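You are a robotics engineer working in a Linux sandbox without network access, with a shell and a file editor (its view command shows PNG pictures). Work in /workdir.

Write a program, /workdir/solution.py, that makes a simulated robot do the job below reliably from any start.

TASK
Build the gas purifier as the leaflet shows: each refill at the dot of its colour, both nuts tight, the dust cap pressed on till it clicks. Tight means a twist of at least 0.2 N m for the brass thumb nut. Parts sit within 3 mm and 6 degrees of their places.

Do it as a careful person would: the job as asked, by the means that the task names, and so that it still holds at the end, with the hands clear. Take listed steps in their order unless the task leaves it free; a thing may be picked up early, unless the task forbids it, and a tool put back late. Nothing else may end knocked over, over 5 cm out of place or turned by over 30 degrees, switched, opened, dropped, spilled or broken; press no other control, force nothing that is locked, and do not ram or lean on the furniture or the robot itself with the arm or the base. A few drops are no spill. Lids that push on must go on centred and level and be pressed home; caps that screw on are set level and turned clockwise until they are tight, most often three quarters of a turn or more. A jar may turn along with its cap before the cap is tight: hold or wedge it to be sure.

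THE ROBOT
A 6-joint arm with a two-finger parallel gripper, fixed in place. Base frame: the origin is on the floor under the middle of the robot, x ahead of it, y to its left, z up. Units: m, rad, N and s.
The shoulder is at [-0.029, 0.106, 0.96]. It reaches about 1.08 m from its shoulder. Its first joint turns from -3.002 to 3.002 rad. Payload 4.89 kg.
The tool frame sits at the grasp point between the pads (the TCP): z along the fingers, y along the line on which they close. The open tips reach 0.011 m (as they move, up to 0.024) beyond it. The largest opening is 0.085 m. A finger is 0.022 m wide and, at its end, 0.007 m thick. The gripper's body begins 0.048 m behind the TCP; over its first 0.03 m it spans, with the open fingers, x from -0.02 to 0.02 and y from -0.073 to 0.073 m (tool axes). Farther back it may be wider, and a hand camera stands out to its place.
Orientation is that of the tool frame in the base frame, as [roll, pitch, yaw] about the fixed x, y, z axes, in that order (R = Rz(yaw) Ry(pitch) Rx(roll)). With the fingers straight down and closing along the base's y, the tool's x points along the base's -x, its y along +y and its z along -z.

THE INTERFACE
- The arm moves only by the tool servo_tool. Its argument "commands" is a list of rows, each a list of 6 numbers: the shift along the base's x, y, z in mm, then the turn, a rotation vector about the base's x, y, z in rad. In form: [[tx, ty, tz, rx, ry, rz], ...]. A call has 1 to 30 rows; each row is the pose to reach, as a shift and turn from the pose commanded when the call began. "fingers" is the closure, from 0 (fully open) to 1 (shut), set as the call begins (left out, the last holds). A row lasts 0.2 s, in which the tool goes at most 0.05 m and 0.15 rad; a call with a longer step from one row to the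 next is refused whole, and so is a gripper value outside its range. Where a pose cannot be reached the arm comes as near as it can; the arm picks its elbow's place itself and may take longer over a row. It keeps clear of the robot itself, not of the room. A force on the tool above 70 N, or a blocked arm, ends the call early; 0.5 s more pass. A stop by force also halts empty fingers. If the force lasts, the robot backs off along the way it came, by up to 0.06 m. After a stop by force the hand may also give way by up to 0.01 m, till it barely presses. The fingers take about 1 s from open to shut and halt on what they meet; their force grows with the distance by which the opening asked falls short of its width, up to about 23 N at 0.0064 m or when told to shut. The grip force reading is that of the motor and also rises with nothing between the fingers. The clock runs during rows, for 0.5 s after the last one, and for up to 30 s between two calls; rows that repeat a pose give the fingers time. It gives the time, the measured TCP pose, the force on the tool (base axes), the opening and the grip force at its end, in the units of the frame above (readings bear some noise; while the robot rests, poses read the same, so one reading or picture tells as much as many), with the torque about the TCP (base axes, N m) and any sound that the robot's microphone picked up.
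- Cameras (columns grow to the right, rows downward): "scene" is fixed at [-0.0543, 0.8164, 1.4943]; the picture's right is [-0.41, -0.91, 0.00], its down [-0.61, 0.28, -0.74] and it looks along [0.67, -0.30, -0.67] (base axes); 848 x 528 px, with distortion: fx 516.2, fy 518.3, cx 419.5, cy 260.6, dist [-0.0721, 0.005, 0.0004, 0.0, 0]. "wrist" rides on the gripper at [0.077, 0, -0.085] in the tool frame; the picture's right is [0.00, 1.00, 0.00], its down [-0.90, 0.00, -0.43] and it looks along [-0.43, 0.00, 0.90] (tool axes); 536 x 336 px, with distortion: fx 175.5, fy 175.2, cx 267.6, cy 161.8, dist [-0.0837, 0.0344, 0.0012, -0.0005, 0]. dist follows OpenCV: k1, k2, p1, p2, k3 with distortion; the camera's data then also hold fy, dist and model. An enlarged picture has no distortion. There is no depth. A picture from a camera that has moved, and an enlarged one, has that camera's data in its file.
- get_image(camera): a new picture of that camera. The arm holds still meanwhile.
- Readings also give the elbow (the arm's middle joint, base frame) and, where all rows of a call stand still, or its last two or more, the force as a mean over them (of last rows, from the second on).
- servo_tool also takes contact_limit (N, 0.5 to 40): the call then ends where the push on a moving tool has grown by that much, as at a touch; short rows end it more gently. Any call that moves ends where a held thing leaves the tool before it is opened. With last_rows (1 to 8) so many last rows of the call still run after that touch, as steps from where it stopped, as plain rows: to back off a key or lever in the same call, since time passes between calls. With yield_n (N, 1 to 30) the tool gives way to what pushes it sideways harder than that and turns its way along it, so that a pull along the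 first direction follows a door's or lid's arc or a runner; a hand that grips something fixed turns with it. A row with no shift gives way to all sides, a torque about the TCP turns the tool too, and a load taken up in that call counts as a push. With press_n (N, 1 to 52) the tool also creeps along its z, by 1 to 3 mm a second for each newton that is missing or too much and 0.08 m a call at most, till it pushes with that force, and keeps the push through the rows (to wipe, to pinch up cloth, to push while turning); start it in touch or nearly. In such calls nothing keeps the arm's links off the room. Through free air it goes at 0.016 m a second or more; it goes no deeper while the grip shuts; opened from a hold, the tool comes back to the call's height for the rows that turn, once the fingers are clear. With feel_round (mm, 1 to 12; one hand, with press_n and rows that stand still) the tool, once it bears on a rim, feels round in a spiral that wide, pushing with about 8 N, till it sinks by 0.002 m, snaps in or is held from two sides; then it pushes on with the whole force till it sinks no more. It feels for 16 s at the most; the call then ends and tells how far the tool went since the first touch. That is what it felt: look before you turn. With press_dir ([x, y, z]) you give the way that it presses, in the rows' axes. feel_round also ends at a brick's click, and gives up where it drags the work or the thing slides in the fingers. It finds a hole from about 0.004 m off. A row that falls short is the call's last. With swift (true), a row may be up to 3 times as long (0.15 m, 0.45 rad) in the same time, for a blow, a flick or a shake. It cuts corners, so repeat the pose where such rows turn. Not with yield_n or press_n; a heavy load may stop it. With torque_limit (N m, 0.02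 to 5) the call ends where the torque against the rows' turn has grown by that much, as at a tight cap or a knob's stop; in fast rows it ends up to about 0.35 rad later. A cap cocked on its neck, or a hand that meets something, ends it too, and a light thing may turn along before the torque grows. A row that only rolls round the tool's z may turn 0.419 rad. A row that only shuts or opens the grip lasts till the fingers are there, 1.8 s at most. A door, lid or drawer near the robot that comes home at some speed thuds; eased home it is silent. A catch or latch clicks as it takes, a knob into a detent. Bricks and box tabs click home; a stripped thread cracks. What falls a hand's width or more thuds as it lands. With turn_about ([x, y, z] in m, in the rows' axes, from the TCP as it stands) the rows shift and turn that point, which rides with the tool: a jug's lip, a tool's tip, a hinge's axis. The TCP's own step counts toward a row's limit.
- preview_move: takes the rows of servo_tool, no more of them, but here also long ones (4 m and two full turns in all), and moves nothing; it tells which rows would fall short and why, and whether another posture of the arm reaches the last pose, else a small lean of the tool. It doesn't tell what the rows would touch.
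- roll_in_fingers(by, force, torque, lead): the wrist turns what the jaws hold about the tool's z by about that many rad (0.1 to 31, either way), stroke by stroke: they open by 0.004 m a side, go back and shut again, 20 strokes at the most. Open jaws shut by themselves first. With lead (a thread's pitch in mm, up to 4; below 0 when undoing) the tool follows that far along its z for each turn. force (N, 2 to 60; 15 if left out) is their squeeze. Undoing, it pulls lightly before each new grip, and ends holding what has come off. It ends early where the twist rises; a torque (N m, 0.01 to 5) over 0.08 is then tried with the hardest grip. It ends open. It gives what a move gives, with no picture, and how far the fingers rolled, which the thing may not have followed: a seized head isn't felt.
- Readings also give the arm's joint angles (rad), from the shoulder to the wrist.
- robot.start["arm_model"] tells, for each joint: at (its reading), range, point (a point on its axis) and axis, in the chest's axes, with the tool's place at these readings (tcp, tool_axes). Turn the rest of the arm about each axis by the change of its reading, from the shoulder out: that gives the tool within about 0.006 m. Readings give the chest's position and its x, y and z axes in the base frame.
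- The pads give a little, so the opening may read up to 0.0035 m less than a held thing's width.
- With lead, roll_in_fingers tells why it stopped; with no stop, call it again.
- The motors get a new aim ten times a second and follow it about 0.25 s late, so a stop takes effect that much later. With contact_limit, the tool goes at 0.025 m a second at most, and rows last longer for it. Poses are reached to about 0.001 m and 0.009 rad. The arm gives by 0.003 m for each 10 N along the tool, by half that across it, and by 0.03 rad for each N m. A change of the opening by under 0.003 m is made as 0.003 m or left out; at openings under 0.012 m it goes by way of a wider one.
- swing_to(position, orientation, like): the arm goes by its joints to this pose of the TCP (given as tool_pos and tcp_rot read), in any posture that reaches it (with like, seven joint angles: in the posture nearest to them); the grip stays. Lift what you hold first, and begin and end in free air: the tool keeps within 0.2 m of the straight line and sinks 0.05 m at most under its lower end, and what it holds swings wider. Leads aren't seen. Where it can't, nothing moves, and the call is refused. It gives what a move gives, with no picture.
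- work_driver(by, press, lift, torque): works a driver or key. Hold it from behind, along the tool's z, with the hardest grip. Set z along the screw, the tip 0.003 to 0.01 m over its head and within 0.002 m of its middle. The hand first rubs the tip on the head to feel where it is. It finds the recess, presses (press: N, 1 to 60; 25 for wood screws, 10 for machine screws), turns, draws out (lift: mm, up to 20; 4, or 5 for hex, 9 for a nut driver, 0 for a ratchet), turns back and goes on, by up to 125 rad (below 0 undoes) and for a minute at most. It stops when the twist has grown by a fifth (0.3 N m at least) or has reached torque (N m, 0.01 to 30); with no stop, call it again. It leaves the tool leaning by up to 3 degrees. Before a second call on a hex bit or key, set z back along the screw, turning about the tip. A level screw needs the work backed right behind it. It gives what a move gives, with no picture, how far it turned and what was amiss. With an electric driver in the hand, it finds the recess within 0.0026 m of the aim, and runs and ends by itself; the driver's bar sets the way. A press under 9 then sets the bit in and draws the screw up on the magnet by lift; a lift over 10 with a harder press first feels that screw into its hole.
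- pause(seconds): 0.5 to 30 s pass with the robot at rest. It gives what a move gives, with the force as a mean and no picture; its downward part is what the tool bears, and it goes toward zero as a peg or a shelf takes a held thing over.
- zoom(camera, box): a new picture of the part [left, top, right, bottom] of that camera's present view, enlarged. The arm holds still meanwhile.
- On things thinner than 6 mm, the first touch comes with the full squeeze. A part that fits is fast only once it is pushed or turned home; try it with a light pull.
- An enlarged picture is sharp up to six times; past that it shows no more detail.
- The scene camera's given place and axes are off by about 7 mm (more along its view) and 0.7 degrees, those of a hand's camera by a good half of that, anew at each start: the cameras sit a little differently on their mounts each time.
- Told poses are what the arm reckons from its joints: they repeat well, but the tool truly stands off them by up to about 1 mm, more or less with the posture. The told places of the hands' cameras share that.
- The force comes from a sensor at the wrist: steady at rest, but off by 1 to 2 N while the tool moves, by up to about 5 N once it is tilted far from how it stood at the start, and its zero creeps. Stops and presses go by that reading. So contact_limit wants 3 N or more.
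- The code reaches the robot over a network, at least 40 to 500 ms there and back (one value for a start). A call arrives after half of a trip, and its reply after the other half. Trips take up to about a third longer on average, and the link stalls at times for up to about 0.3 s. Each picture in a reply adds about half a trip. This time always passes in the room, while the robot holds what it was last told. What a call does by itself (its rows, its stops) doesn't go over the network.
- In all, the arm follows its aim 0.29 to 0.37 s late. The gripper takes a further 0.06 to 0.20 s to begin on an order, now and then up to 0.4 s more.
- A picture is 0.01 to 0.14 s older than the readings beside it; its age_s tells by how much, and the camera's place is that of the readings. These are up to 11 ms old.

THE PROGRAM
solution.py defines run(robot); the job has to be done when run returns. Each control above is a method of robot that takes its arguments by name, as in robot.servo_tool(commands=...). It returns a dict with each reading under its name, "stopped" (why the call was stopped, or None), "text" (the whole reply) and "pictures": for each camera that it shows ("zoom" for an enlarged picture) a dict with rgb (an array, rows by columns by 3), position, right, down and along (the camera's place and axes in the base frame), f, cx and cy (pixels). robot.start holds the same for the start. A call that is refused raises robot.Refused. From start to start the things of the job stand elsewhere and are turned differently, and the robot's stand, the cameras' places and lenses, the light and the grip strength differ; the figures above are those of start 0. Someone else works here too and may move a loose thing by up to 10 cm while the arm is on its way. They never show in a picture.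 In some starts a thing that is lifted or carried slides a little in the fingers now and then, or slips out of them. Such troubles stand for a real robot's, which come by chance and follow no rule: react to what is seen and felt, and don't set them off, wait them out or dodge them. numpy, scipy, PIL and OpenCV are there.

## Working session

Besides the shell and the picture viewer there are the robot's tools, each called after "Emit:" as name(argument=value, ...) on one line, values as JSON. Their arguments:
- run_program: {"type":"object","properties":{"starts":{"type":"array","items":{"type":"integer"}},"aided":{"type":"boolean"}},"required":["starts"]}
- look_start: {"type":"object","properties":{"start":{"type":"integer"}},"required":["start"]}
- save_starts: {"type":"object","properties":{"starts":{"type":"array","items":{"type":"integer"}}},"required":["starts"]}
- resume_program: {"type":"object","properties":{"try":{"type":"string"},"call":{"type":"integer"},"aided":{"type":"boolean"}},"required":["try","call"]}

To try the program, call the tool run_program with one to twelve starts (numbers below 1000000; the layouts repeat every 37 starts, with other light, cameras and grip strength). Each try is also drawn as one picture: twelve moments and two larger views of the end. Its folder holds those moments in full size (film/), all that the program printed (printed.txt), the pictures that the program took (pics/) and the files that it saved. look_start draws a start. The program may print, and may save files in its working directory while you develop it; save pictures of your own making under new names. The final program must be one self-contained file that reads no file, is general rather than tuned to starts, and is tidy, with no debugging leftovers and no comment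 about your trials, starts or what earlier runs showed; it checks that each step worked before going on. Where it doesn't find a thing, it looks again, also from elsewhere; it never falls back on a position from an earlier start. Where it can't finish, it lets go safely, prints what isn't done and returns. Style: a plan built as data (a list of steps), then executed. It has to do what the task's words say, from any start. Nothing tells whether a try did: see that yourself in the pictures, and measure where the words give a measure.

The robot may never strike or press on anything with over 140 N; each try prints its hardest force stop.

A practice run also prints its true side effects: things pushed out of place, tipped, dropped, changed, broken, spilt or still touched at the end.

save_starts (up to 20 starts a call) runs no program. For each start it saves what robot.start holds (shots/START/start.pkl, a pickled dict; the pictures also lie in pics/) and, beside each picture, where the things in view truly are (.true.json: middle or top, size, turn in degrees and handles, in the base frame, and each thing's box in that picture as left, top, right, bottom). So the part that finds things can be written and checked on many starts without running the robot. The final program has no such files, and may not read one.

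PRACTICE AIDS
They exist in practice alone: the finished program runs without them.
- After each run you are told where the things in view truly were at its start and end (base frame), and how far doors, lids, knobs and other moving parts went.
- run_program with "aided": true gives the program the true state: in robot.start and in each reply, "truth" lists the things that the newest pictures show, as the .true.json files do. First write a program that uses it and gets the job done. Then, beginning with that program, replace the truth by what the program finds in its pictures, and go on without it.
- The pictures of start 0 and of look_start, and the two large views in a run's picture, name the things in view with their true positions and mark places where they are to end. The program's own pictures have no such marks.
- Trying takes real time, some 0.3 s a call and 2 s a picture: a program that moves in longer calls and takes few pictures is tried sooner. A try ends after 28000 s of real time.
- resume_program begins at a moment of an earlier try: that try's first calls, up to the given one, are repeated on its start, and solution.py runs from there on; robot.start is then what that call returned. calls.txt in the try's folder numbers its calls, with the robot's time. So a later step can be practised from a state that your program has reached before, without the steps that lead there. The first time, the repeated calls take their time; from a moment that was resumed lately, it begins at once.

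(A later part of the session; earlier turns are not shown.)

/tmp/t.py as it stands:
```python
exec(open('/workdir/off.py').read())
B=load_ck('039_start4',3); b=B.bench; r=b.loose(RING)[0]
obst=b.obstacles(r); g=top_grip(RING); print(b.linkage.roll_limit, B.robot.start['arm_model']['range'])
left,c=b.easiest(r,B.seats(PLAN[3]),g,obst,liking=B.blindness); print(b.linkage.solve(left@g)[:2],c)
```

```bash
cd /workdir; cat src/75_builder.py; cat src/55_depth.py src/60_finding.py; cat v/t.py
```

```text
# ---------------------------------------------------------------------------------------------
# Building the parts in
# ---------------------------------------------------------------------------------------------

ATTEMPTS = 7
SEATED = 2.5                # mm that a part may stand over its seat
TWISTS = (0.28,) * 5 + (0.25,) * 2 + (0.23,) * 2        # N m on a nut; less, once the pads have slid on it for long
PITCH = 1.0                 # mm, of the studs' thread


@dataclass(frozen=True)
class Step:
    """A part, its seat on the base in mm, and the way in which it goes on."""
    title: str
    kind: Kind
    seat: tuple
    entry: float            # the height at which it first meets what it goes on
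    action: object


class Builder(Handler):
    """Carries out the steps. Heights are those of a part's underside over the bench top, in mm."""

    def __init__(self, robot):
        super().__init__(robot)
        self.seat = None        # the held part's pose on the base

    def carry_out(self, step):
        doubts = 0
        for _ in range(ATTEMPTS):
            try:
                if not self.built_in(step):
                    self.fetch(step, doubts)
                    self.bring(step)
                return step.action(self, step)
            except (Trouble, self.robot.Refused) as trouble:
                print(f"{step.title}: {trouble}")
                log("TROUBLE", trouble)
                doubts = max(doubts + 1, 2 * self.empty_hand())
        raise Trouble(f"{ATTEMPTS} attempts have failed")

    def built_in(self, step):
        """The part that is on the step's seat, or None."""
        seat = apply(self.base.pose, np.array(step.seat) * MM + step.kind.middle)
        return next((thing for thing in self.bench.things
                     if thing.kind is step.kind and thing.built_in and norm(thing.middle - seat) < 25 * MM), None)

    def seats(self, step):
        """The poses in which the part may be let go."""
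        height = step.entry if step.kind is RING else step.seat[2]
        return spins(step.kind, self.base.pose @ frame(np.array([*step.seat[:2], height]) * MM))

    def blindness(self, tool):
        """The cost of a hand whose camera stands away from the base's dots."""
        return 1.5 * (1 + tool[:3, 0] @ self.base.pose[:3, 1])

    def fetch(self, step, doubts):
        """Takes a part up in a grip with which it can go on; one that lies badly is first moved till it lies well."""
        for _ in range(7):
            part, doubts = self.locate(step.kind, doubts), 0
            if self.on_holder(part):
                remedies = self.unseat, self.make_room
            elif len(self.bench.failures(part.middle)) > 1 and self.shove(part):
                continue
            elif carry := self.bench.best_carry(part, top_grips(part.kind), self.seats(step), self.blindness):
                log("carry", carry.cost, round(np.arcsin(carry.grip[0, 2]) / DEG), round(bearing((inverse(self.base.pose) @ carry.left @ carry.grip)[:3, 0]) / DEG))
                self.seat = inverse(self.base.pose) @ carry.left
                return self.pick(part, carry)
            else:
                remedies = self.restage, self.shove, self.make_room
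            if not any(remedy(part) for remedy in remedies):
                break
        self.bench.put_last(part)
        raise Trouble(f"there is no room to grip the {part.kind.name}")

    def hand_at(self, height):
        """The tool's pose with the held part over its seat."""
        return self.base.pose @ shifted(self.seat, (height * MM - self.seat[2, 3]) * Z) @ self.grip

    def height(self):
        return (inverse(self.base.pose) @ self.arm.tool @ inverse(self.grip))[2, 3] / MM

    def bring(self, step):
        """Carries the part high over its seat, and turns the hand as the base now needs it."""
        high = max(CARRY_HEIGHT / MM, step.entry + 30)
        before = shifted(self.hand_at(high), -(40 if step.kind.round else 100) * MM * self.base.pose[:3, 1])
        self.travel(before if self.arm.linkage.solve(shifted(before, 20 * MM * Z)) else self.hand_at(high))
        self.follow_base()
        self.measure_load()
        seat, _ = self.bench.easiest(self.load, self.seats(step), self.grip, self.bench.obstacles(self.load),
                                     liking=self.blindness)
        if seat is None:
            raise Trouble("there is no room for the hand at the seat")
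        self.seat = inverse(self.base.pose) @ seat
        self.travel(self.hand_at(high))

    def line_up(self, step, height):
        """Holds the part at that height and right over its seat, by a close look at both."""
        kind = step.kind
        for again in False, True:
            if again:
                self.bring(step)
            self.go(self.hand_at(height + 8), shift=25 * MM, contact_limit=8)
            self.measure_load()
            if kind is BAR or self.see_base():      # the bar hides the dots
                break
        foot = kind.corners[kind.corners[:, 2] < MM]
        for _ in range(5):
            self.go(self.hand_at(height), shift=4 * MM)
            miss = apply((self.hand_at(height) - self.arm.tool) @ inverse(self.grip), foot)
            log("miss", norm(miss[:, :2]).max() / MM, np.ptp(miss[:, 2]) / MM)
            if norm(miss[:, :2]).max() < (0.8 if kind.round else 0.5) * MM:
                break
        log("lined", (inverse(self.base.pose @ frame(self.seat[:3, 3])) @ self.arm.tool @ inverse(self.grip))[:3, 3] / MM)

    def lower(self, height):
        """Lowers the part toward that height till it bears on something; returns how far over it it has stayed."""
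        self.touch_down(shifted(self.arm.tool, (height - 4 - self.height()) * MM * Z))
        log("lower", (inverse(self.base.pose @ frame(self.seat[:3, 3])) @ self.arm.tool @ inverse(self.grip))[:3, 3] / MM, self.arm.force, self.arm.torque)
        return self.height() - height

    def insert(self, step, height):
        """Lowers the part onto what it goes on, down to that height; where it meets a rim, it feels for the hole."""
        for _ in range(3):
            self.line_up(step, step.entry + 3)
            if self.lower(height) < SEATED:
                return
            self.arm.press(8, feel_round=2.5)
            log("feel", self.arm.reply["text"].split("chest axes")[1][50:])
            if self.lower(height) < SEATED:
                return
        if self.height() > step.entry - 4:
            raise Trouble(f"the {step.kind.name} does not go on")

    def leave(self):
        """Lets the part go on its seat."""
        part = self.let_go()
        part.pose, part.built_in = self.base.pose @ self.seat, True

    def feel_top(self, part, tool):
        """How far the part stands over its seat, as the fingertips feel its top from that pose."""
        self.go(shifted(tool, 20 * MM * Z), opening=part.kind.hold.gap * MM, rest=3)
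        self.touch_down(shifted(tool, -7.5 * MM * Z), 4, 4 * MM)
        log("top", (self.arm.tool[2, 3] - tool[2, 3]) / MM, self.arm.force)
        return (self.arm.tool[2, 3] - tool[2, 3]) / MM

    def tamp(self, part, force=8):
        """Feels whether the part sits on its seat, and pushes it down where it stands proud."""
        kind, here = part.kind, self.arm.tool
        gap = kind.hold.gap * MM
        tool = frame(apply(part.pose, kind.hold.top * MM * Z) - fingertip(gap) * here[:3, 2], here[:3, :3])
        tool = shifted(tool, min(11 * MM, kind.hold.width * MM / 2) * np.tan(angle_between(-Z, here[:3, 2])) * Z)
        proud = self.feel_top(part, tool)
        for circling in 1, 2:
            if proud > SEATED:
                self.arm.press(force, 10, circling * MM)
                proud = self.feel_top(part, tool)
        self.go(shifted(tool, 30 * MM * Z))
        if not -2 * SEATED < proud < SEATED:
            part.pose, part.built_in = shifted(part.pose, max(proud, 0) * MM / 2 * Z), False
            raise Trouble(f"the top of the {kind.name} is {proud:+.0f} mm off")

    def lay_on(self, step):
        """Sets the held part on its seat, and feels that it is down."""
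        if self.load:
            self.insert(step, step.seat[2])
            self.leave()
        self.tamp(self.built_in(step))

    def press_on(self, step):
        """Presses the cap on till it clicks: in the fingers first, then with their tips."""
        clicks = self.arm.clicks
        if self.load:
            self.insert(step, step.entry - 2)
            for force, options in (14, {}), (19, {}), (19, {"feel_round": 2}):
                if self.arm.clicks == clicks:
                    self.arm.press(force, **options)
                    log("press", self.height(), self.arm.force)
            if self.arm.clicks == clicks and self.height() > step.entry - 4:
                raise Trouble("the dust cap does not go on")
            self.leave()
        if self.arm.clicks == clicks:
            self.tamp(self.built_in(step), 26)

    def see_ring(self, ring, seat):
        """Takes up how the ring lies on the boss, cocked or level; tells whether it is seated."""
        self.see_base()
        seat = self.base.pose @ seat
        view, middle = self.wrist.shoot(padded(apply(seat, RING.corners), 18 * MM)), apply(seat, RING.middle)

        def attempt(tilt, high, up):
            cocked = turned(seat, turn(tilt * cross(high, Z)), middle)
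            seen = Thing(RING, shifted(cocked, up * Z - 9 * MM * np.sin(tilt) * high))
            spread = ((3 * MM, 3 * MM, 1 * MM, 0.1, 0.1, 0) if tilt else
                      (0.5 * MM, 0.5 * MM, 2 * MM, 0.1, 0.1, 0) if up else (0.5 * MM,) * 3 + (0.02, 0.02, 0))
            shares = [fit([view], [seen], [Freedom(seen, spread, seen.middle)], (3 if up else 1.5) * MM, [self.base])
                      for _ in range(2)]
            return shares[-1] + rate(seen, [view]) + 0.03 * (not up), seen.pose

        tries = [attempt(0, X, up * MM) for up in (0, 5, 10)]
        tries += [attempt(22 * DEG, heading(angle * DEG), 7.5 * MM) for angle in range(0, 360, 45)]
        sureness, pose = max(tries, key=lambda pair: pair[0])
        log("ring", sureness, (apply(inverse(seat) @ pose, RING.middle) - RING.middle) / MM, angle_between(Z, pose[:3, 2]) / DEG, bearing(-(inverse(view.tool) @ pose)[:3, 2]) / DEG, view=view, things=[Thing(RING, pose)])
        if sureness < 0.9:
            raise Trouble("the seal ring has not landed on its boss")
        ring.pose = pose
        return sureness > 1.55 and pose[2, 2] > np.cos(4 * DEG) and ring.middle[2] < middle[2] + 2 * MM

    def settle(self, ring, seat):
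        """Draws a cocked ring to the middle of its boss, and pushes it down."""
        seat, obstacles = self.base.pose @ seat, self.bench.obstacles(ring)
        off = (ring.middle - seat[:3, 3]) * [1, 1, 0]

        def cost(option):
            tool, aside = option
            return (self.blindness(tool) + angle_between(tool[:3, 0], self.arm.tool[:3, 0]) / 2 - norm(aside) / MM
                    + sum(self.bench.strain(pose, open_width(RING), obstacles, 0.16)
                          for pose in (tool, shifted(tool, aside))))

        tool, aside = min(((pose @ top_grip(RING), off * min(1, most * MM / norm(off)))
                           for pose in spins(RING, seat)[:36] for most in (7, 3, 0)), key=cost)
        if cost((tool, aside)) == np.inf:
            raise Trouble("there is no room for the hand at the seal ring")
        log("settle", bearing((inverse(seat) @ tool)[:3, 0]) / DEG, [self.bench.room(shifted(tool, by), open_width(RING), obstacles) / MM for by in (0 * off, aside)])
        self.travel(shifted(tool, aside + 30 * MM * Z), open_width(RING))
        self.touch_down(shifted(tool, aside), 4, 5 * MM)
        self.arm.set_fingers(37.5 * MM)
        log("hoop", self.arm.opening / MM, self.arm.reply["grasp_force"], (self.arm.tool - tool)[:3, 3] / MM)
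        inward = (tool - self.arm.tool)[:3, 3] * [1, 1, 0] + 0.7 * MM * unit(off)
        self.arm.move(shifted(self.arm.tool, inward), shift=2 * MM, contact_limit=3)
        log("drawn", (self.arm.tool - tool)[:3, 3] / MM, self.arm.force)
        self.arm.set_fingers(46 * MM)
        tool = shifted(tool, (fingertip(26 * MM) - fingertip(RING.hold.width * MM) - 0.2 * MM) * Z)
        self.arm.move(shifted(tool, 30 * MM * Z))
        for gap, height in (22, BOSS_TOP - PLATE - 0.5), (30, 5):
            self.arm.set_fingers(gap * MM)
            self.arm.move(shifted(tool, (height - 3) * MM * Z), shift=4 * MM, contact_limit=6)
            log("tamp", gap, (self.arm.tool - tool)[2, 3] / MM - height, self.arm.force)
            for force in 6, 8:
                if self.arm.tool[2, 3] > tool[2, 3] + (height + 0.5) * MM:
                    self.arm.press(force, 8, 1 * MM)
                    log("tamp2", gap, (self.arm.tool - tool)[2, 3] / MM - height, self.arm.force)
            self.arm.move(shifted(tool, 22 * MM * Z))
        self.arm.move(shifted(tool, 50 * MM * Z), opening=open_width(RING))

    def drop_on(self, step):
        """Drops a ring round the spigot, and settles it on the boss till it is seen to lie flat."""
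        self.line_up(step, step.entry)
        ring, seat = self.let_go(), frame(np.array(step.seat) * MM)
        for _ in range(7):
            if self.see_ring(ring, seat):
                ring.pose, ring.built_in = self.base.pose @ seat, True
                return
            self.settle(ring, seat)
        raise Trouble("the seal ring does not go down round its boss")

    def see_nut(self, nut):
        """Takes up where the nut is on its stud; returns its height over its seat, or None if it is not there."""
        view, tries = self.wrist.shoot(padded(nut.corners, 15 * MM)), []
        for up in range(0, 20, 4):
            seen = Thing(NUT, shifted(self.base.pose @ self.seat, up * MM * Z))
            freedom = Freedom(seen, (1 * MM, 1 * MM, 3 * MM, 0, 0, 0), seen.middle)
            tries.append((fit([view], [seen], [freedom], 3 * MM), seen.pose))
        share, pose = max(tries, key=lambda pair: pair[0])
        log("nut", share, (inverse(self.base.pose) @ pose)[:3, 3] / MM, (inverse(self.base.pose) @ self.arm.tool)[:3, 3] / MM, view=view, things=[Thing(NUT, pose)])
        if share < 0.55:
            return None
        nut.pose = pose
        return (pose - self.base.pose @ self.seat)[2, 3] / MM

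    def come_to_nut(self, nut):
        """Brings the open fingers over the nut on its stud, and makes sure that it is there."""
        grip = top_grip(NUT)
        for _ in range(2):
            seat, _ = self.bench.easiest(nut, spins(NUT, self.base.pose @ self.seat), grip,
                                         self.bench.obstacles(nut), liking=self.blindness)
            if seat is None:
                raise Trouble("there is no room for the hand at the thumb nut")
            self.travel(shifted(seat @ grip, 35 * MM * Z), open_width(NUT))
            if self.see_nut(nut) is not None:
                return
            self.follow_base()
        nut.built_in = False
        raise Trouble("the thumb nut is not on its stud")

    def screw_on(self, step):
        """Sets a nut on its stud, unless one is there, and turns it till it is down on the bar and tight."""
        if self.load:
            self.insert(step, step.entry - 6)
            self.leave()
        nut, self.seat = self.built_in(step), frame(np.array(step.seat) * MM)
        self.come_to_nut(nut)
        for twist in TWISTS:
            place = np.r_[nut.pose[:2, 3], (self.base.pose @ self.seat @ top_grip(NUT))[2, 3]]
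            self.touch_down(frame(place, axes_from(self.arm.tool[:3, 0], -Z)), 6, 5 * MM)
            tight = "twist" in (self.arm.read(self.robot.roll_in_fingers(by=31, lead=PITCH, torque=twist)) or "")
            log("roll", self.arm.reply["stopped"], self.arm.reply["text"].split("chest axes")[1][50:], self.arm.torque, self.arm.opening / MM)
            self.arm.set_fingers(open_width(NUT))
            proud = self.see_nut(nut)
            if proud is None:
                raise Trouble("the thumb nut is out of sight")
            if tight and proud < SEATED + 1:
                return self.back_off()
            if tight:       # it binds on the way down
                self.arm.read(self.robot.roll_in_fingers(by=-4))
        raise Trouble("the thumb nut does not come tight")

    def withdraw(self):
        """Leaves the hand empty and well clear of everything."""
        if self.load:
            self.empty_hand()
        with suppress(self.robot.Refused):
            self.arm.move(shifted(self.arm.tool, 0.08 * Z))


# ---------------------------------------------------------------------------------------------
# The lie of the bench: what stands about, and where it is bare
# ---------------------------------------------------------------------------------------------

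STEREO_RANGE = 176          # pixels
BOARD = 8 * MM              # the thickness of the dark boards


class Chart:
    """A level grid of cells, about the origin of a frame on the bench top."""

    def __init__(self, pose, half, cell=2.5 * MM):
        self.size = (2 * np.array(half) / cell).astype(int)
        self.cell, self.pose = cell, pose @ frame([-half[0], -half[1], 0])

    def point(self, row, column, height=0.0):
        return apply(self.pose, np.stack([column * self.cell, row * self.cell, height + 0 * row], -1))

    def layers(self, views, image_of, height):
        """Each view's image as it falls on the grid at that height, and where it does."""
        found = []
        for view in views:
            origin, across, down = apply(inverse(view.pose), self.point(*np.array([(0, 0, 1), (0, 1, 0)]), height))
            lens = np.array([[view.f, 0, view.centre[0]], [0, view.f, view.centre[1]], [0, 0, 1]])
            warp = lens @ np.stack([across - origin, down - origin, origin], 1)
            found.append([cv2.warpPerspective(image, warp, tuple(self.size), flags=cv2.WARP_INVERSE_MAP | 1)
                          for image in (image_of(view), view.clear.astype(np.float32))])
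        return np.array(found).swapaxes(0, 1)

    def agreed(self, views, image_of, height):
        """What the views agree on at that height: their mean, less half their scatter."""
        values, shown = self.layers(views, image_of, height)
        count = shown.sum(0)
        mean = (values * shown).sum(0) / np.maximum(count, 1)
        scatter = np.sqrt(((values - mean) ** 2 * shown).sum(0) / np.maximum(count, 1))
        return (mean - 0.5 * scatter) * (count > min(len(views), 2) - 0.1)


def fine_detail(view):
    bright = np.exp(view.colours[0])
    return bright - cv2.GaussianBlur(bright, (0, 0), 4)


def stereo(left, right):
    """Points on the patterned surfaces that two views from side by side agree on."""
    baseline = right.eye - left.eye
    axes = axes_from(baseline, unit(cross(baseline, left.pose[:3, 1])))
    column, row = np.meshgrid(np.arange(left.size[0] + STEREO_RANGE), np.arange(left.size[1]))
    flat = (np.stack([column - STEREO_RANGE, row], -1) - left.centre) / left.f
    rays = np.concatenate([flat, np.ones_like(flat[..., :1])], -1) @ axes.T
    details, shown = [], []
    for view in left, right:
        pixels = view.project(view.eye + rays)
        shown.append(view.shows(pixels))
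        details.append(pick_pixels(fine_detail(view), pixels) * shown[-1])
    matcher = cv2.StereoSGBM_create(16, STEREO_RANGE - 16, 7, 400, 3200, 1, 63, 15, 60, 1)
    shift = matcher.compute(*(np.clip(128 + 500 * detail, 0, 255).astype(np.uint8) for detail in details)) / 16
    patterned = cv2.blur(np.abs(cv2.Sobel(details[0], -1, 1, 0)), (7, 7)) > 0.05
    good = (shift > 16) & patterned & shown[0] & shown[1][row, np.maximum(column - shift, 0).astype(int)]
    return left.eye + rays[good] * (left.f * norm(baseline) / shift[good])[:, None]


def find_clutter(views, zone):
    """Points on all that stands up from the bench, where two pairs in a row of views agree."""
    cell, corner, shape = 6 * MM, np.array([-0.72, -0.3, 16 * MM]), (240, 130, 46)
    filled, backed = np.zeros(shape, bool), np.zeros(shape, np.uint8)
    for left, right in zip(views, views[1:]):
        cells = np.floor((apply(inverse(zone), stereo(left, right)) - corner) / cell).astype(int)
        counts = np.zeros(shape, np.uint16)
        np.add.at(counts, tuple(cells[((cells >= 0) & (cells < shape)).all(1)].T), 1)
        filled |= counts > 2
        backed += ndimage.binary_dilation(counts > 2)
    labels = ndimage.label(filled & (backed > 1), np.ones((3, 3, 3)))[0]
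    solid = (labels > 0) & (np.bincount(labels.ravel())[labels] >= 8)
    return apply(zone, corner + (np.argwhere(solid) + 0.5) * cell)


def find_boards(views, chart):
    """Points on the tops of the dark boards."""
    dark = chart.agreed(views, lambda view: ramp(view.colours[0], -0.45, -0.6), BOARD) > 0.6
    rows, columns = np.nonzero(ndimage.binary_opening(dark, iterations=3)[::2, ::2])
    return chart.point(2 * rows, 2 * columns, BOARD - 1 * MM)


def find_bare(views, chart):
    """Points on the bench top around which the views show nothing but its speckle."""
    details, shown = chart.layers(views, fine_detail, 0)
    lights = chart.layers(views, lambda view: view.colours[0], 0)[0]
    bare = np.zeros(details.shape[1:], bool)
    for k in range(len(views) - 1):
        a, b = details[k:k + 2]
        ab, aa, bb = (cv2.GaussianBlur(image, (0, 0), 3) for image in (a * b, a * a, b * b))
        bare |= ((ab > 0.25 * (aa + bb)) & (aa < 0.05 ** 2) & (shown[k:k + 2].min(0) > 0.9)
                 & (lights[k:k + 2].min(0) > -0.45))
    width = ndimage.distance_transform_edt(np.pad(ndimage.binary_closing(bare, iterations=3), 1))[1:-1, 1:-1]
    rows, columns = np.nonzero(width[::4, ::4] * chart.cell > 35 * MM)
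    return chart.point(4 * rows, 4 * columns)


# ---------------------------------------------------------------------------------------------
# Finding things in pictures
# ---------------------------------------------------------------------------------------------

def blobs(view, rule):
    """The middles of the patches of a tint."""
    _, _, sizes, middles = cv2.connectedComponentsWithStats((view.tint(rule) > 0.4).astype(np.uint8))
    return middles[1:][sizes[1:, cv2.CC_STAT_AREA] >= 10]


def dots_shown(view, pose):
    """How plainly the view shows each of the base's three dots, from 0 to 1."""
    rings = np.stack([circle(np.zeros(3), radius * MM, 12)[0] for radius in (3.5, 10.5)])
    pixels = view.project(apply(pose, DOTS[:, None, None] + rings))
    images = view.tint(BLUE), view.tint(GREEN), -view.colours[0] / 0.7
    steps = [np.subtract(*np.median(pick_pixels(image, dot), 1)) for image, dot in zip(images, pixels)]
    return np.clip(steps, 0, 1) * view.shows(pixels[:, 0]).all(1)


def sight_base(view):
    """The base's pose by its row of dots, whose spacing tells how far off they are; None if not in view."""
    best, found = 0.4, None
    for blue in view.rays(blobs(view, BLUE)):
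        for green in view.rays(blobs(view, GREEN)):
            if max(blue[2], green[2]) > -0.2:
                continue
            step = green / -green[2] - blue / -blue[2]
            drop = norm(DOTS[1] - DOTS[0]) / (norm(step) + 1e-9)
            pose = frame(view.eye + drop * green / -green[2] - DOTS[1], axes_from(step, Z))
            if 0.6 < pose[2, 3] < 0.9 and dots_shown(view, pose).min() > best:
                best, found = dots_shown(view, pose).min(), pose
    return found
exec(open('/workdir/v/b104.py').read())
C=np.array([.785,.356,.769]); ims=[]
rng=np.random.default_rng(0)
for ks in (208,386):
    vs=[R.view(k) for k in range(ks,ks+3)]
    res=[]
    for n in range(40):
        ax=swing(Z,unit(np.array([-.81,.46,-.37])+rng.normal(size=3)*.1))
        T=Thing(HEAD,frame(C+rng.normal(size=3)*2.5*MM-ax@HEAD.centre,ax))
        for _ in range(2): s=fit(vs,[T],[Freedom(T,(3*MM,)*3+(.1,.1,0),T.middle,turn_axes=T.pose[:3,:3])],3.5*MM,now)
        res.append((s,T))
    res.sort(key=lambda p:-p[0])
    for s,T in res[:14:2]: print(ks,round(s,2),np.round((T.middle-C)/MM,1),np.round(T.pose[:3,2],2),round(rate(T,vs),2))
    print(np.round([s for s,_ in res],2))
    T=res[0][1]; K=replace(HEAD,drawn=[Tube(18,(8,20))],marks=HEAD.telltales+[rim(0,0,0,13)])
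    ims+=[patch(v,[Thing(K,T.pose)],.07,640,now) for v in vs]
mont(ims,3,'v/a.png')
```

```bash
cd /workdir; cat src/50_planning.py; cat src/10_geometry.py
```

```text
# ---------------------------------------------------------------------------------------------
# Choosing grips and ways
# ---------------------------------------------------------------------------------------------

FIELD_CORNER, FIELD_CELL = np.array([-87, -105, -222]) * MM, 3 * MM
PLAY = 5 * MM               # between each open finger and the part
AMPLE = 16 * MM             # more room than this is no better
FALL = 8 * MM               # a flat part may be let go so high, where the fingers reach below it
CARRY_HEIGHT = 0.19         # above the bench top


@lru_cache(None)
def hand_field(opening_mm):
    points = FIELD_CORNER + FIELD_CELL * np.moveaxis(np.indices((74, 71, 94)), 0, -1)
    return np.min([solid.distance(points) for solid in hand_solids(opening_mm)], 0).astype(np.float32)


def hand_distance(opening, points):
    """The distance of points in the tool frame from the hand; exact up to 0.03 m."""
    cells = (points.reshape(-1, 3) - FIELD_CORNER) / FIELD_CELL
    field_ = hand_field(2 * round(opening / MM / 2))
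    return ndimage.map_coordinates(field_, cells.T, order=1, mode="nearest").reshape(points.shape[:-1])


def open_width(kind):
    return (kind.hold.width + kind.hold.give) * MM + 2 * PLAY


def top_grip(kind, tilt=0, higher=0, along=0):
    """The tool's pose in the part's frame, coming from its top; in degrees and mm."""
    hold = kind.hold
    axes = turn(tilt * DEG * Y) @ axes_from(X, -Z)
    pinch = np.array([along, 0, hold.pinch + higher]) * MM
    return frame(pinch - (fingertip(hold.width * MM) - hold.bite * MM) * axes[:, 2], axes)


def side_grip(kind, tilt, pinch, bite):
    """The tool's pose in the part's frame, with the pads' leading corners past its axis by the bite."""
    axes = turn(tilt * DEG * Y) @ axes_from(X, -Z)
    inward = np.sign(axes[0, 2]) * X
    corner = np.array([11 * MM * np.sign(np.round(axes[:, 0] @ inward, 3)), 0, fingertip(kind.hold.width * MM)])
    return frame(pinch * Z + bite * inward - axes @ corner, axes)


def top_grips(kind):
    """Grips from the part's top, each with its cost."""
    if not kind.round:
        return [(top_grip(kind, 0, higher, along), higher + abs(along) / 8)
                for higher in (0, 2.5, 4.5, 6.5) for along in (0, 15, -15, 30, -30)]
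    return [(top_grip(kind, tilt, higher * kind.hold.bite), (tilt / 12) ** 2 + 7 * higher)
            for tilt in range(-kind.hold.tilt, kind.hold.tilt + 1, 5) for higher in (0, 0.6)]


def side_grips(kind, tilts):
    """Grips across the part's side, each with its cost; the first tilt is the best."""
    deepest, length = min(kind.hold.width / 2 - 2.5, 12) * MM, (kind.body[2] - kind.body[1]) * MM
    return [(side_grip(kind, side * tilt, kind.centre[2] + along * length, share * deepest),
             abs(tilt - tilts[0]) / 15 + 4 * abs(along) + 4 * (1 - share))
            for tilt in tilts for side in (-1, 1) for along in (0, 0.2, -0.2) for share in (1, 0.55)]


def diagonal_grips(kind):
    """Grips across a bar from its top edge to the far bottom one, for when it lies rolled; each with its cost."""
    return [(turned(top_grip(kind, along=along), turn(roll * DEG * X), kind.middle), abs(roll) / 4 + abs(along) / 8)
            for roll in (15, -15, 22, -22) for along in (0, 15, -15, 30, -30)]


def slant_grips(kind, tilts):
    """Grips in which the pads cover enough of a short part, each with its cost; the first tilt is the best."""
    spine, tip, found = np.linspace(*kind.body[1:], 11)[:, None] * MM * Z, fingertip(kind.hold.width * MM), []
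    for tilt, side, aside, bite in product(tilts, (-1, 1), (0, 4, -4, 8, -8), (0, 2, 4, 7)):
        axes = turn(side * tilt * DEG * Y) @ axes_from(X, -Z)
        grip = frame(kind.centre - axes @ (aside * MM * X + (tip - bite * MM) * Z), axes)
        local = apply(inverse(grip), spine)
        covered = np.mean((np.abs(local[:, 0]) < 10 * MM) & (local[:, 2] < tip - 1.5 * MM))
        if covered > 0.4:
            found.append((grip, abs(tilt - tilts[0]) / 15 + 6 * (1 - covered) + abs(aside) / 8 + (7 - bite) / 7))
    return found


def spins(kind, pose):
    """The poses that look the same as this one."""
    ends = [pose]
    if kind.either_end:
        ends.append(pose @ frame(kind.height * Z, turn(np.pi * X)))
    if not kind.round:
        return [end @ frame(axes=turn(angle * Z)) for end in ends for angle in (0, np.pi)]
    steep = abs(pose[2, 2]) > 0.85
    first = 0 if steep else bearing(pose[2, :3])
    angles = range(0, 360, 10) if steep else [side + roll for side in (0, 180) for roll in (0, 12, -12, 24, -24)]
    return [end @ frame(axes=turn((first + angle * DEG) * Z)) for end in ends for angle in angles]


def takes(part):
    """The poses from which grips are reckoned. A leaning ring counts as flat, and is taken where it is level."""
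    if part.kind is not RING:
        return spins(part.kind, part.pose)
    flat = frame(np.r_[part.middle[:2], part.corners[:, 2].min()])
    return [pose for pose in spins(RING, flat) if part.upright and abs(pose[:3, 1] @ part.pose[:3, 2]) < 0.13]


@dataclass
class Carry:
    """One grip on a part, from where it is taken to where it is let go."""
    taken: np.ndarray
    grip: np.ndarray
    left: np.ndarray


class Bench:
    """What stands on the bench, and which poses and ways that leaves free."""

    def __init__(self, linkage, top):
        self.linkage, self.top = linkage, top
        self.things = []
        self.failed = []        # the tool's poses in grips that have failed
        self.clutter = self.boards = self.holders = self.bare = np.zeros((0, 3))

    def add(self, thing):
        """Takes the thing in, and with it the points that were seen on it."""
        def apart(points, gap):
            return points[thing.kind.distance(apply(inverse(thing.pose), points)) > gap]

        self.things.append(thing)
        self.clutter, self.boards = apart(self.clutter, 13 * MM), apart(self.boards, 0)

    def add_holder(self, part):
        """Takes in the holder under a part that stands on a board."""
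        foot = np.r_[part.middle[:2], part.corners[:, 2].min()]
        if abs(part.pose[2, 2]) > np.cos(5 * DEG) and foot[2] > self.top + BOARD / 2:
            self.holders = np.concatenate([self.holders, *(foot + solid.skin(5 * MM) for solid in part.kind.holder)])

    def forget(self, thing):
        self.things = [other for other in self.things if other is not thing]

    def obstacles(self, but=None):
        skins = [apply(thing.pose, thing.kind.skin) for thing in self.things if thing is not but]
        return KDTree(np.concatenate([self.clutter, self.boards, self.holders, *skins]))

    def loose(self, kind):
        return [thing for thing in self.things if thing.kind is kind and not thing.built_in]

    def put_first(self, part):
        self.things.sort(key=lambda thing: thing is not part)

    def put_last(self, part):
        self.things.sort(key=lambda thing: thing is part)

    def free_places(self, part, tilt=0):
        """Poses of the part, tilted so far, on a few roomy bare spots within easy reach and away from the edge."""
        kind, obstacles, spots, found = part.kind, self.obstacles(part), self.bare, []
        sides = ConvexHull(spots[:, :2]).equations

        def inland(points):
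            return -(points[:, :2] @ sides[:, :2].T + sides[:, 2]).max(1)

        gaps = KDTree(obstacles.data[obstacles.data[:, 2] > self.top + 1.5 * BOARD, :2]).query(spots[:, :2])[0]
        costs = (np.maximum(0.1 - gaps, 0) + 0.08 * norm(spots - part.middle) + np.maximum(0.06 - inland(spots), 0) / 2
                 + np.maximum(np.abs(norm((spots - self.linkage.root)[:, :2]) - 0.65) - 0.15, 0))
        for spot in spots[np.argsort(costs)]:
            if len(found) < 5 and all(norm(spot - other) > 0.07 for other in found):
                found.append(spot)
        yaws = range(-60, 61, 20) if tilt else range(0, 360, 20)        # a lying part's top points to the robot
        fall = FALL if kind.short or not kind.round else 0
        rows = np.array([(*spot[:2], fall, bearing(self.linkage.root - spot) + yaw * DEG, tilt * DEG)
                         for spot in found for yaw in yaws])
        poses = [frame(centre - axes @ kind.centre, axes) for centre, axes in zip(*resting_poses(kind, rows, self.top))]
        poses = [pose for pose in poses if inland(apply(pose, kind.corners)).min() > -30 * MM
                 and obstacles.query(apply(pose, kind.skin), distance_upper_bound=6 * MM)[0].min() == np.inf]
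        return [same for pose in poses for same in spins(kind, pose)] if tilt else poses

    def way_round(self, part):
        """A carry that stands the part upright on a bare spot or, failing that, lays it down there."""
        kind, across = part.kind, slant_grips if part.kind.short else side_grips
        if kind is RING or not kind.round:
            grips = top_grips(kind) + ([] if kind.round else diagonal_grips(kind))
            return self.best_carry(part, grips, self.free_places(part))
        return (self.best_carry(part, top_grips(kind) + across(kind, (45, 35, 55, 25, 62)), self.free_places(part))
                or self.best_carry(part, across(kind, (90, 75, 105, 60, 120, 45, 135)), self.free_places(part, 90)))

    def best_shove(self, part):
        """The shut hand's pose behind a short part, and the push that takes the part to a level and roomy spot."""
        kind, obstacles, skin = part.kind, self.obstacles(part), apply(part.pose, part.kind.skin)
        radius, low, best, limit = (kind.body[0] + 3) * MM, skin[:, 2].min(), None, np.inf
        plan = KDTree(obstacles.data[:, :2])
        for angle, length in product(range(0, 360, 15), (0.02, 0.035, 0.055)):
            way = heading(angle * DEG)
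            if not part.upright and abs(way @ unit(part.pose[:3, 2] * [1, 1, 0])) < 0.7:     # it would roll
                continue
            ahead = part.middle + (length + radius * (not part.upright)) * way
            beneath = obstacles.data[plan.query_ball_point(ahead[:2], radius), 2]
            floor = beneath.max(initial=self.top - 1 * MM) + 1 * MM
            filled = min(len(beneath) * (5 * MM) ** 2 / (np.pi * radius ** 2), 1)
            if floor > low + 3 * MM:
                continue
            room = max(self.room(frame(np.r_[ahead[:2], floor + 1 * MM], turn(yaw * DEG * Z)) @ top_grip(kind),
                                 open_width(kind), obstacles) for yaw in range(0, 360, 30))
            if room < 3 * MM:
                continue
            depth = skin @ way - (skin @ way).min()
            tips = part.middle + ((skin @ way).min() - part.middle @ way - 16 * MM) * way
            tips[2] = skin[depth < 6 * MM, 2].mean() - 1 * MM + fingertip(0)
            for yaw in 90, -90, 0, 180:
                tool, stroke = frame(tips, axes_from(heading((angle + yaw) * DEG), -Z)), (length + 7 * MM) * way
                cost = 10 * (1 - room / AMPLE) ** 2 + 80 * filled * (1 - filled) + 60 * length + (yaw % 180 == 0)
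                for share in 0, 0.5, 1:
                    if cost < limit:
                        cost += self.strain(shifted(tool, share * stroke), 0, obstacles, 0.12) / 3
                if cost < limit:
                    best, limit = (tool, stroke), cost
        log("shove", limit)
        return best

    def room(self, tool, opening, obstacles, beneath=0.3 * MM):
        """The room that hand and arm have in this pose; what lies farther beneath the hand is no matter."""
        hand, posture = apply(tool, hand_corners(round(opening / MM))), self.linkage.solve(tool)
        low, high = hand.min(0) - [AMPLE, AMPLE, beneath], hand.max(0) + AMPLE
        if low[2] < self.top or not posture:
            return -1.0
        near = obstacles.data[obstacles.data[:, 2] > low[2]]
        near = near[((near > low) & (near < high)).all(1)]
        arm = obstacles.query(posture[2], distance_upper_bound=LINK_RADIUS + AMPLE)[0]
        return min(hand_distance(opening, apply(inverse(tool), near)).min(initial=AMPLE),
                   np.minimum(arm, posture[2][:, 2] - self.top).min() - LINK_RADIUS)

    def strain(self, tool, opening, obstacles, rise, limit=np.inf):
        """How cramped it is to come to this pose and to leave it, along the fingers and upward."""
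        ups = np.linspace(0, rise, int(rise / (22 * MM)) + 2)[:0:-1]
        way = [tool @ frame(-back * MM * Z) for back in (0, 15, 33, 52)]
        way += [shifted(start, up * Z) for start in [tool] + way[-1:] * int(tool[2, 2] > -0.99) for up in ups]
        worst = 0
        for pose in way:
            room = self.room(pose, opening, obstacles)
            worst = max(worst, 10 * (1 - room / AMPLE) ** 2)
            if room < 1.5 * MM or worst >= limit:
                return np.inf
        return worst

    def easiest(self, part, poses, grip, obstacles, limit=np.inf, liking=lambda tool: 0):
        """Of these poses of the part in that grip, the least awkward and its cost, if that is under the limit."""
        options = [(0.1 * posture[1] ** 2 + 30 * tool[2, 1] ** 2 + liking(tool), pose) for pose in poses
                   if (tool := pose @ grip)[2, 2] < -0.45 and (posture := self.linkage.solve(tool))
                   and abs(posture[1]) < self.linkage.roll_limit - 0.2]
        best = None, np.inf
        for cost, pose in sorted(options, key=lambda pair: pair[0]):
            if cost < limit:
                rise = self.top + CARRY_HEIGHT - apply(pose, part.kind.corners)[:, 2].min()
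                cost += self.strain(pose @ grip, open_width(part.kind), obstacles, rise, limit - cost)
            if cost < limit:
                best, limit = (pose, cost), cost
        return best

    def failures(self, point):
        """The grips that have failed about that point."""
        return [tool for tool in self.failed if norm((tool[:3, 3] - point)[:2]) < 25 * MM]

    def wariness(self, tool):
        """The cost of a grip that is much like one that has failed."""
        return sum(6 * (tool[:3, 1] @ other[:3, 1]) ** 8 for other in self.failures(tool[:3, 3]))

    def best_carry(self, part, grips, places, liking=lambda tool: 0):
        """The least awkward of the grips with which the part can be taken and left at one of the places."""
        obstacles, best, limit = self.obstacles(part), None, np.inf
        for grip, cost in sorted(grips, key=lambda pair: pair[1]):
            if cost >= limit:
                break
            if hand_distance(open_width(part.kind), apply(inverse(grip), part.kind.skin)).min() < 2 * MM:
                continue
            taken, taking = self.easiest(part, takes(part), grip, obstacles, limit - cost, self.wariness)
            if taken is not None:
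                left, leaving = self.easiest(part, places, grip, obstacles, limit - cost - taking, liking)
                if left is not None:
                    best, limit = Carry(taken, grip, left), cost + taking + leaving
                    best.cost = limit
        return best

    def route(self, start, end, opening, load=None, grip=None):
        """Waypoints up, across and down, as low as leaves room; the load rides in the grip."""
        obstacles = self.obstacles(load)

        def lifted(tool, height):
            points = apply(tool, hand_corners(round(opening / MM)))
            if load:
                points = np.concatenate([points, apply(tool @ inverse(grip), load.kind.corners)])
            return shifted(tool, max(self.top + height - points[:, 2].min(), 0) * Z)

        def room(tool):
            gaps = load.kind.distance(apply(grip @ inverse(tool), obstacles.data)) if load else [1]
            return min(self.room(tool, opening, obstacles, 10 * MM), np.min(gaps))

        tight = [(0, None)]
        for height in CARRY_HEIGHT + np.array([0, 0.04, 0.08, 0.13, -0.04]):
            a, b = lifted(start, height), lifted(end, height)
            middle = self.linkage.blend(a, b)[0](0.5)
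            outward = unit((middle[:3, 3] - self.linkage.root) * [1, 1, 0])
            for way in [a, b], *([a, shifted(middle, by * outward), b] for by in (-0.08, -0.18, 0.12)):
                tight.append((min(map(room, self.linkage.rows(way, 25 * MM, 0.2))), way))
                if tight[-1][0] > 10 * MM:
                    return way + [end]
        way = max(tight, key=lambda pair: pair[0])[1]
        if way is None:
            raise Trouble("there is no free way for the arm")
        return way + [end]
"""Builds the gas purifier in the order of its leaflet.

The job is a list of steps (PLAN). For each step the part is found with the cameras, gripped,
measured in the fingers, set in place by sight and touch, and checked there.
"""
from contextlib import suppress
from dataclasses import dataclass, field, replace
from functools import cached_property, lru_cache
from itertools import cycle, product

import cv2
import numpy as np
from scipy import ndimage
from scipy.spatial import ConvexHull, KDTree
from scipy.spatial.transform import Rotation

MM = 0.001
DEG = np.pi / 180
X, Y, Z = np.eye(3)


class Trouble(Exception):
    """An action did not go as it should."""


# ---------------------------------------------------------------------------------------------
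# Geometry
# ---------------------------------------------------------------------------------------------

def norm(v):
    return np.sqrt((v * v).sum(-1))


def unit(v):
    return v / (norm(v)[..., None] + 1e-12)


def cross(a, b):
    return a[..., [1, 2, 0]] * b[..., [2, 0, 1]] - a[..., [2, 0, 1]] * b[..., [1, 2, 0]]


def wrap(angle):
    return (angle + np.pi) % (2 * np.pi) - np.pi


def heading(angle):
    return np.array([np.cos(angle), np.sin(angle), 0.0])


def bearing(v):
    return np.arctan2(v[1], v[0])


def angle_between(a, b):
    return np.arctan2(norm(cross(a, b)), a @ b)


def turn(vector):
    return cv2.Rodrigues(np.asarray(vector, float))[0]


def turn_vector(matrix):
    return Rotation.from_matrix(matrix).as_rotvec()


def swing(a, b):
    """The least turn that takes the direction a to b."""
    axis = cross(a, b)
    if norm(axis) < 1e-9:
        axis = cross(a, X if abs(a[0]) < 0.9 else Y)
    return turn(unit(axis) * angle_between(a, b))


def frame(origin=(0, 0, 0), axes=np.eye(3)):
    pose = np.eye(4)
    pose[:3, :3], pose[:3, 3] = axes, origin
    return pose


def axes_from(x, z):
    x = unit(x - z * (x @ z))
    return np.stack([x, cross(z, x), z], 1)


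def inverse(pose):
    return frame(-pose[:3, 3] @ pose[:3, :3], pose[:3, :3].T)


def apply(pose, points):
    return np.asarray(points) @ pose[:3, :3].T + pose[:3, 3]


def shifted(pose, by):
    return frame(pose[:3, 3] + by, pose[:3, :3])


def turned(pose, rotation, about):
    return frame(about + rotation @ (pose[:3, 3] - about), rotation @ pose[:3, :3])


def circle(centre, radius, count=None):
    """Points and tangents of a circle about the z axis."""
    angle = np.linspace(0, 2 * np.pi, count or int(np.clip(radius / (0.3 * MM), 16, 60)), False)
    cos, sin = np.cos(angle), np.sin(angle)
    return centre + radius * np.stack([cos, sin, 0 * cos], 1), np.stack([-sin, cos, 0 * cos], 1)


def line(start, end):
    """Points and tangents of a straight line."""
    count = int(np.clip(norm(end - start) / (2 * MM), 2, 40))
    points = start + ((np.arange(count) + 0.5) / count)[:, None] * (end - start)
    return points, np.tile(unit(end - start), (count, 1))


def slab(start, step, half):
    """Where the rays start + t * step enter and leave the range from -half to half."""
    step = np.where(np.abs(step) < 1e-9, 1e-9, step)
    a, b = (-half - start) / step, (half - start) / step
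    return np.minimum(a, b), np.maximum(a, b)


class Box:
    """A box, given by its ranges in mm, turned about its middle."""

    def __init__(self, x, y, z, rotation=(0, 0, 0)):
        ranges = np.array([x, y, z]) * MM
        self.pose = frame(ranges.mean(1), turn(rotation))
        self.half = np.abs(ranges[:, 1] - ranges[:, 0]) / 2
        self.back = inverse(self.pose)
        self.corners = apply(self.pose, (np.indices((2, 2, 2)).reshape(3, 8).T * 2 - 1) * self.half)

    def distance(self, points):
        out = np.abs(apply(self.back, points)) - self.half
        return norm(np.maximum(out, 0)) + np.minimum(out.max(-1), 0)

    def blocks(self, points, eye, margin):
        start = apply(self.back, points)
        enter, leave = slab(start, apply(self.back, eye) - start, self.half + margin)
        return np.minimum(leave.min(-1), 1) > np.maximum(enter.max(-1), 0)

    def edges(self, eye):
        return [line(self.corners[a], self.corners[a | bit])
                for a in range(8) for bit in (1, 2, 4) if not a & bit]

    def skin(self, spacing):
        grids = [np.linspace(-h, h, int(np.ceil(2 * h / spacing)) + 1) for h in self.half]
        points = np.stack(np.meshgrid(*grids), -1).reshape(-1, 3)
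        return apply(self.pose, points[np.isclose(np.abs(points), self.half).any(1)])


class Tube:
    """An upright cylinder, with a bore or without; sizes in mm."""

    def __init__(self, radius, z, at=(0, 0), bore=0):
        self.radius, self.bore = radius * MM, bore * MM
        self.middle = np.array([*at, (z[0] + z[1]) / 2]) * MM
        self.half = (z[1] - z[0]) / 2 * MM
        self.corners = np.concatenate([circle(self.middle + s * self.half * Z, self.radius, 16)[0]
                                       for s in (-1, 1)])

    def distance(self, points):
        local = points - self.middle
        out = np.stack([norm(local[..., :2]) - self.radius, np.abs(local[..., 2]) - self.half], -1)
        return norm(np.maximum(out, 0)) + np.minimum(out.max(-1), 0)

    def blocks(self, points, eye, margin):
        start, step = points - self.middle, eye - points
        speed = (step[:, :2] ** 2).sum(1) + 1e-12
        nearest = -(start[:, :2] * step[:, :2]).sum(1) / speed
        miss = norm(start[:, :2] + nearest[:, None] * step[:, :2])

        def within(radius):
            width = np.sqrt(np.maximum(radius ** 2 - miss ** 2, 0) / speed)
            return nearest - width, nearest + width

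        enter, leave = slab(start[:, 2], step[:, 2], self.half + margin)
        near, far = within(self.radius + margin)
        enter, leave = np.maximum(np.maximum(enter, near), 0), np.minimum(np.minimum(leave, far), 1)
        near, far = within(max(self.bore - margin, 0) if self.bore else 0)
        return (leave > enter) & ((enter < near) | (leave > far))

    def edges(self, eye):
        ends = [self.middle - self.half * Z, self.middle + self.half * Z]
        found = [circle(end, r) for end in ends for r in (self.radius, self.bore) if r]
        level = (eye - self.middle) * [1, 1, 0]
        if norm(level) > 1.05 * self.radius:
            for side in (-1, 1):
                angle = bearing(level) + side * np.arccos(self.radius / norm(level))
                found.append(line(*(end + self.radius * heading(angle) for end in ends)))
        return found

    def skin(self, spacing):
        heights = np.linspace(-self.half, self.half, int(np.ceil(2 * self.half / spacing)) + 1)
        count = int(2 * np.pi * self.radius / spacing) + 6
        return np.concatenate([circle(self.middle + z * Z, self.radius, count)[0] for z in heights])
```

```bash
cd /workdir; time timeout 500 python3 v/t.py
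```

```text
cal 1.0 [0.66710565 0.45498334 0.83863902]
208 0.52 [-0.6 -0.7 -1.3] [-0.9   0.37 -0.24] 0.51
208 0.51 [-0.6 -0.7 -1.3] [-0.9   0.37 -0.24] 0.51
208 0.49 [-0.6 -0.7 -1.3] [-0.89  0.38 -0.24] 0.51
208 0.48 [ 0.4 -1.2 -0.9] [-0.87  0.39 -0.31] 0.62
208 0.47 [ 0.5 -1.2 -0.9] [-0.87  0.39 -0.31] 0.62
208 0.46 [ 0.9 -1.3 -0.6] [-0.85  0.41 -0.34] 0.59
208 0.45 [ 1.  -1.3 -0.4] [-0.84  0.42 -0.34] 0.57
[0.52 0.51 0.51 0.5  0.49 0.49 0.48 0.47 0.47 0.46 0.46 0.45 0.45 0.45
 0.44 0.44 0.44 0.44 0.42 0.4  0.35 0.3  0.3  0.3  0.29 0.29 0.27 0.26
 0.26 0.23 0.22 0.22 0.2  0.2  0.19 0.18 0.17 0.17 0.15 0.13]
386 0.62 [-0.6 -0.4 -1.4] [-0.89  0.39 -0.22] 0.44
386 0.6 [-0.7 -0.7 -1.2] [-0.9   0.38 -0.22] 0.42
386 0.43 [ 0.9 -1.4 -0.2] [-0.85  0.41 -0.32] 0.6
386 0.43 [ 0.5 -1.1 -1.3] [-0.86  0.39 -0.32] 0.7
386 0.43 [ 1.  -1.2 -1. ] [-0.84  0.42 -0.34] 0.65
386 0.42 [ 1.  -1.2 -1.1] [-0.85  0.41 -0.34] 0.66
386 0.42 [ 0.9 -1.2 -1.1] [-0.85  0.41 -0.34] 0.66
[0.62 0.6  0.6  0.43 0.43 0.43 0.43 0.43 0.43 0.42 0.42 0.42 0.42 0.42
 0.42 0.42 0.41 0.41 0.4  0.37 0.36 0.35 0.35 0.34 0.33 0.32 0.31 0.27
 0.26 0.25 0.23 0.22 0.21 0.2  0.2  0.19 0.19 0.19 0.18 0.16]
real	0m14.521s
user	0m14.560s
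sys	0m0.202s
```

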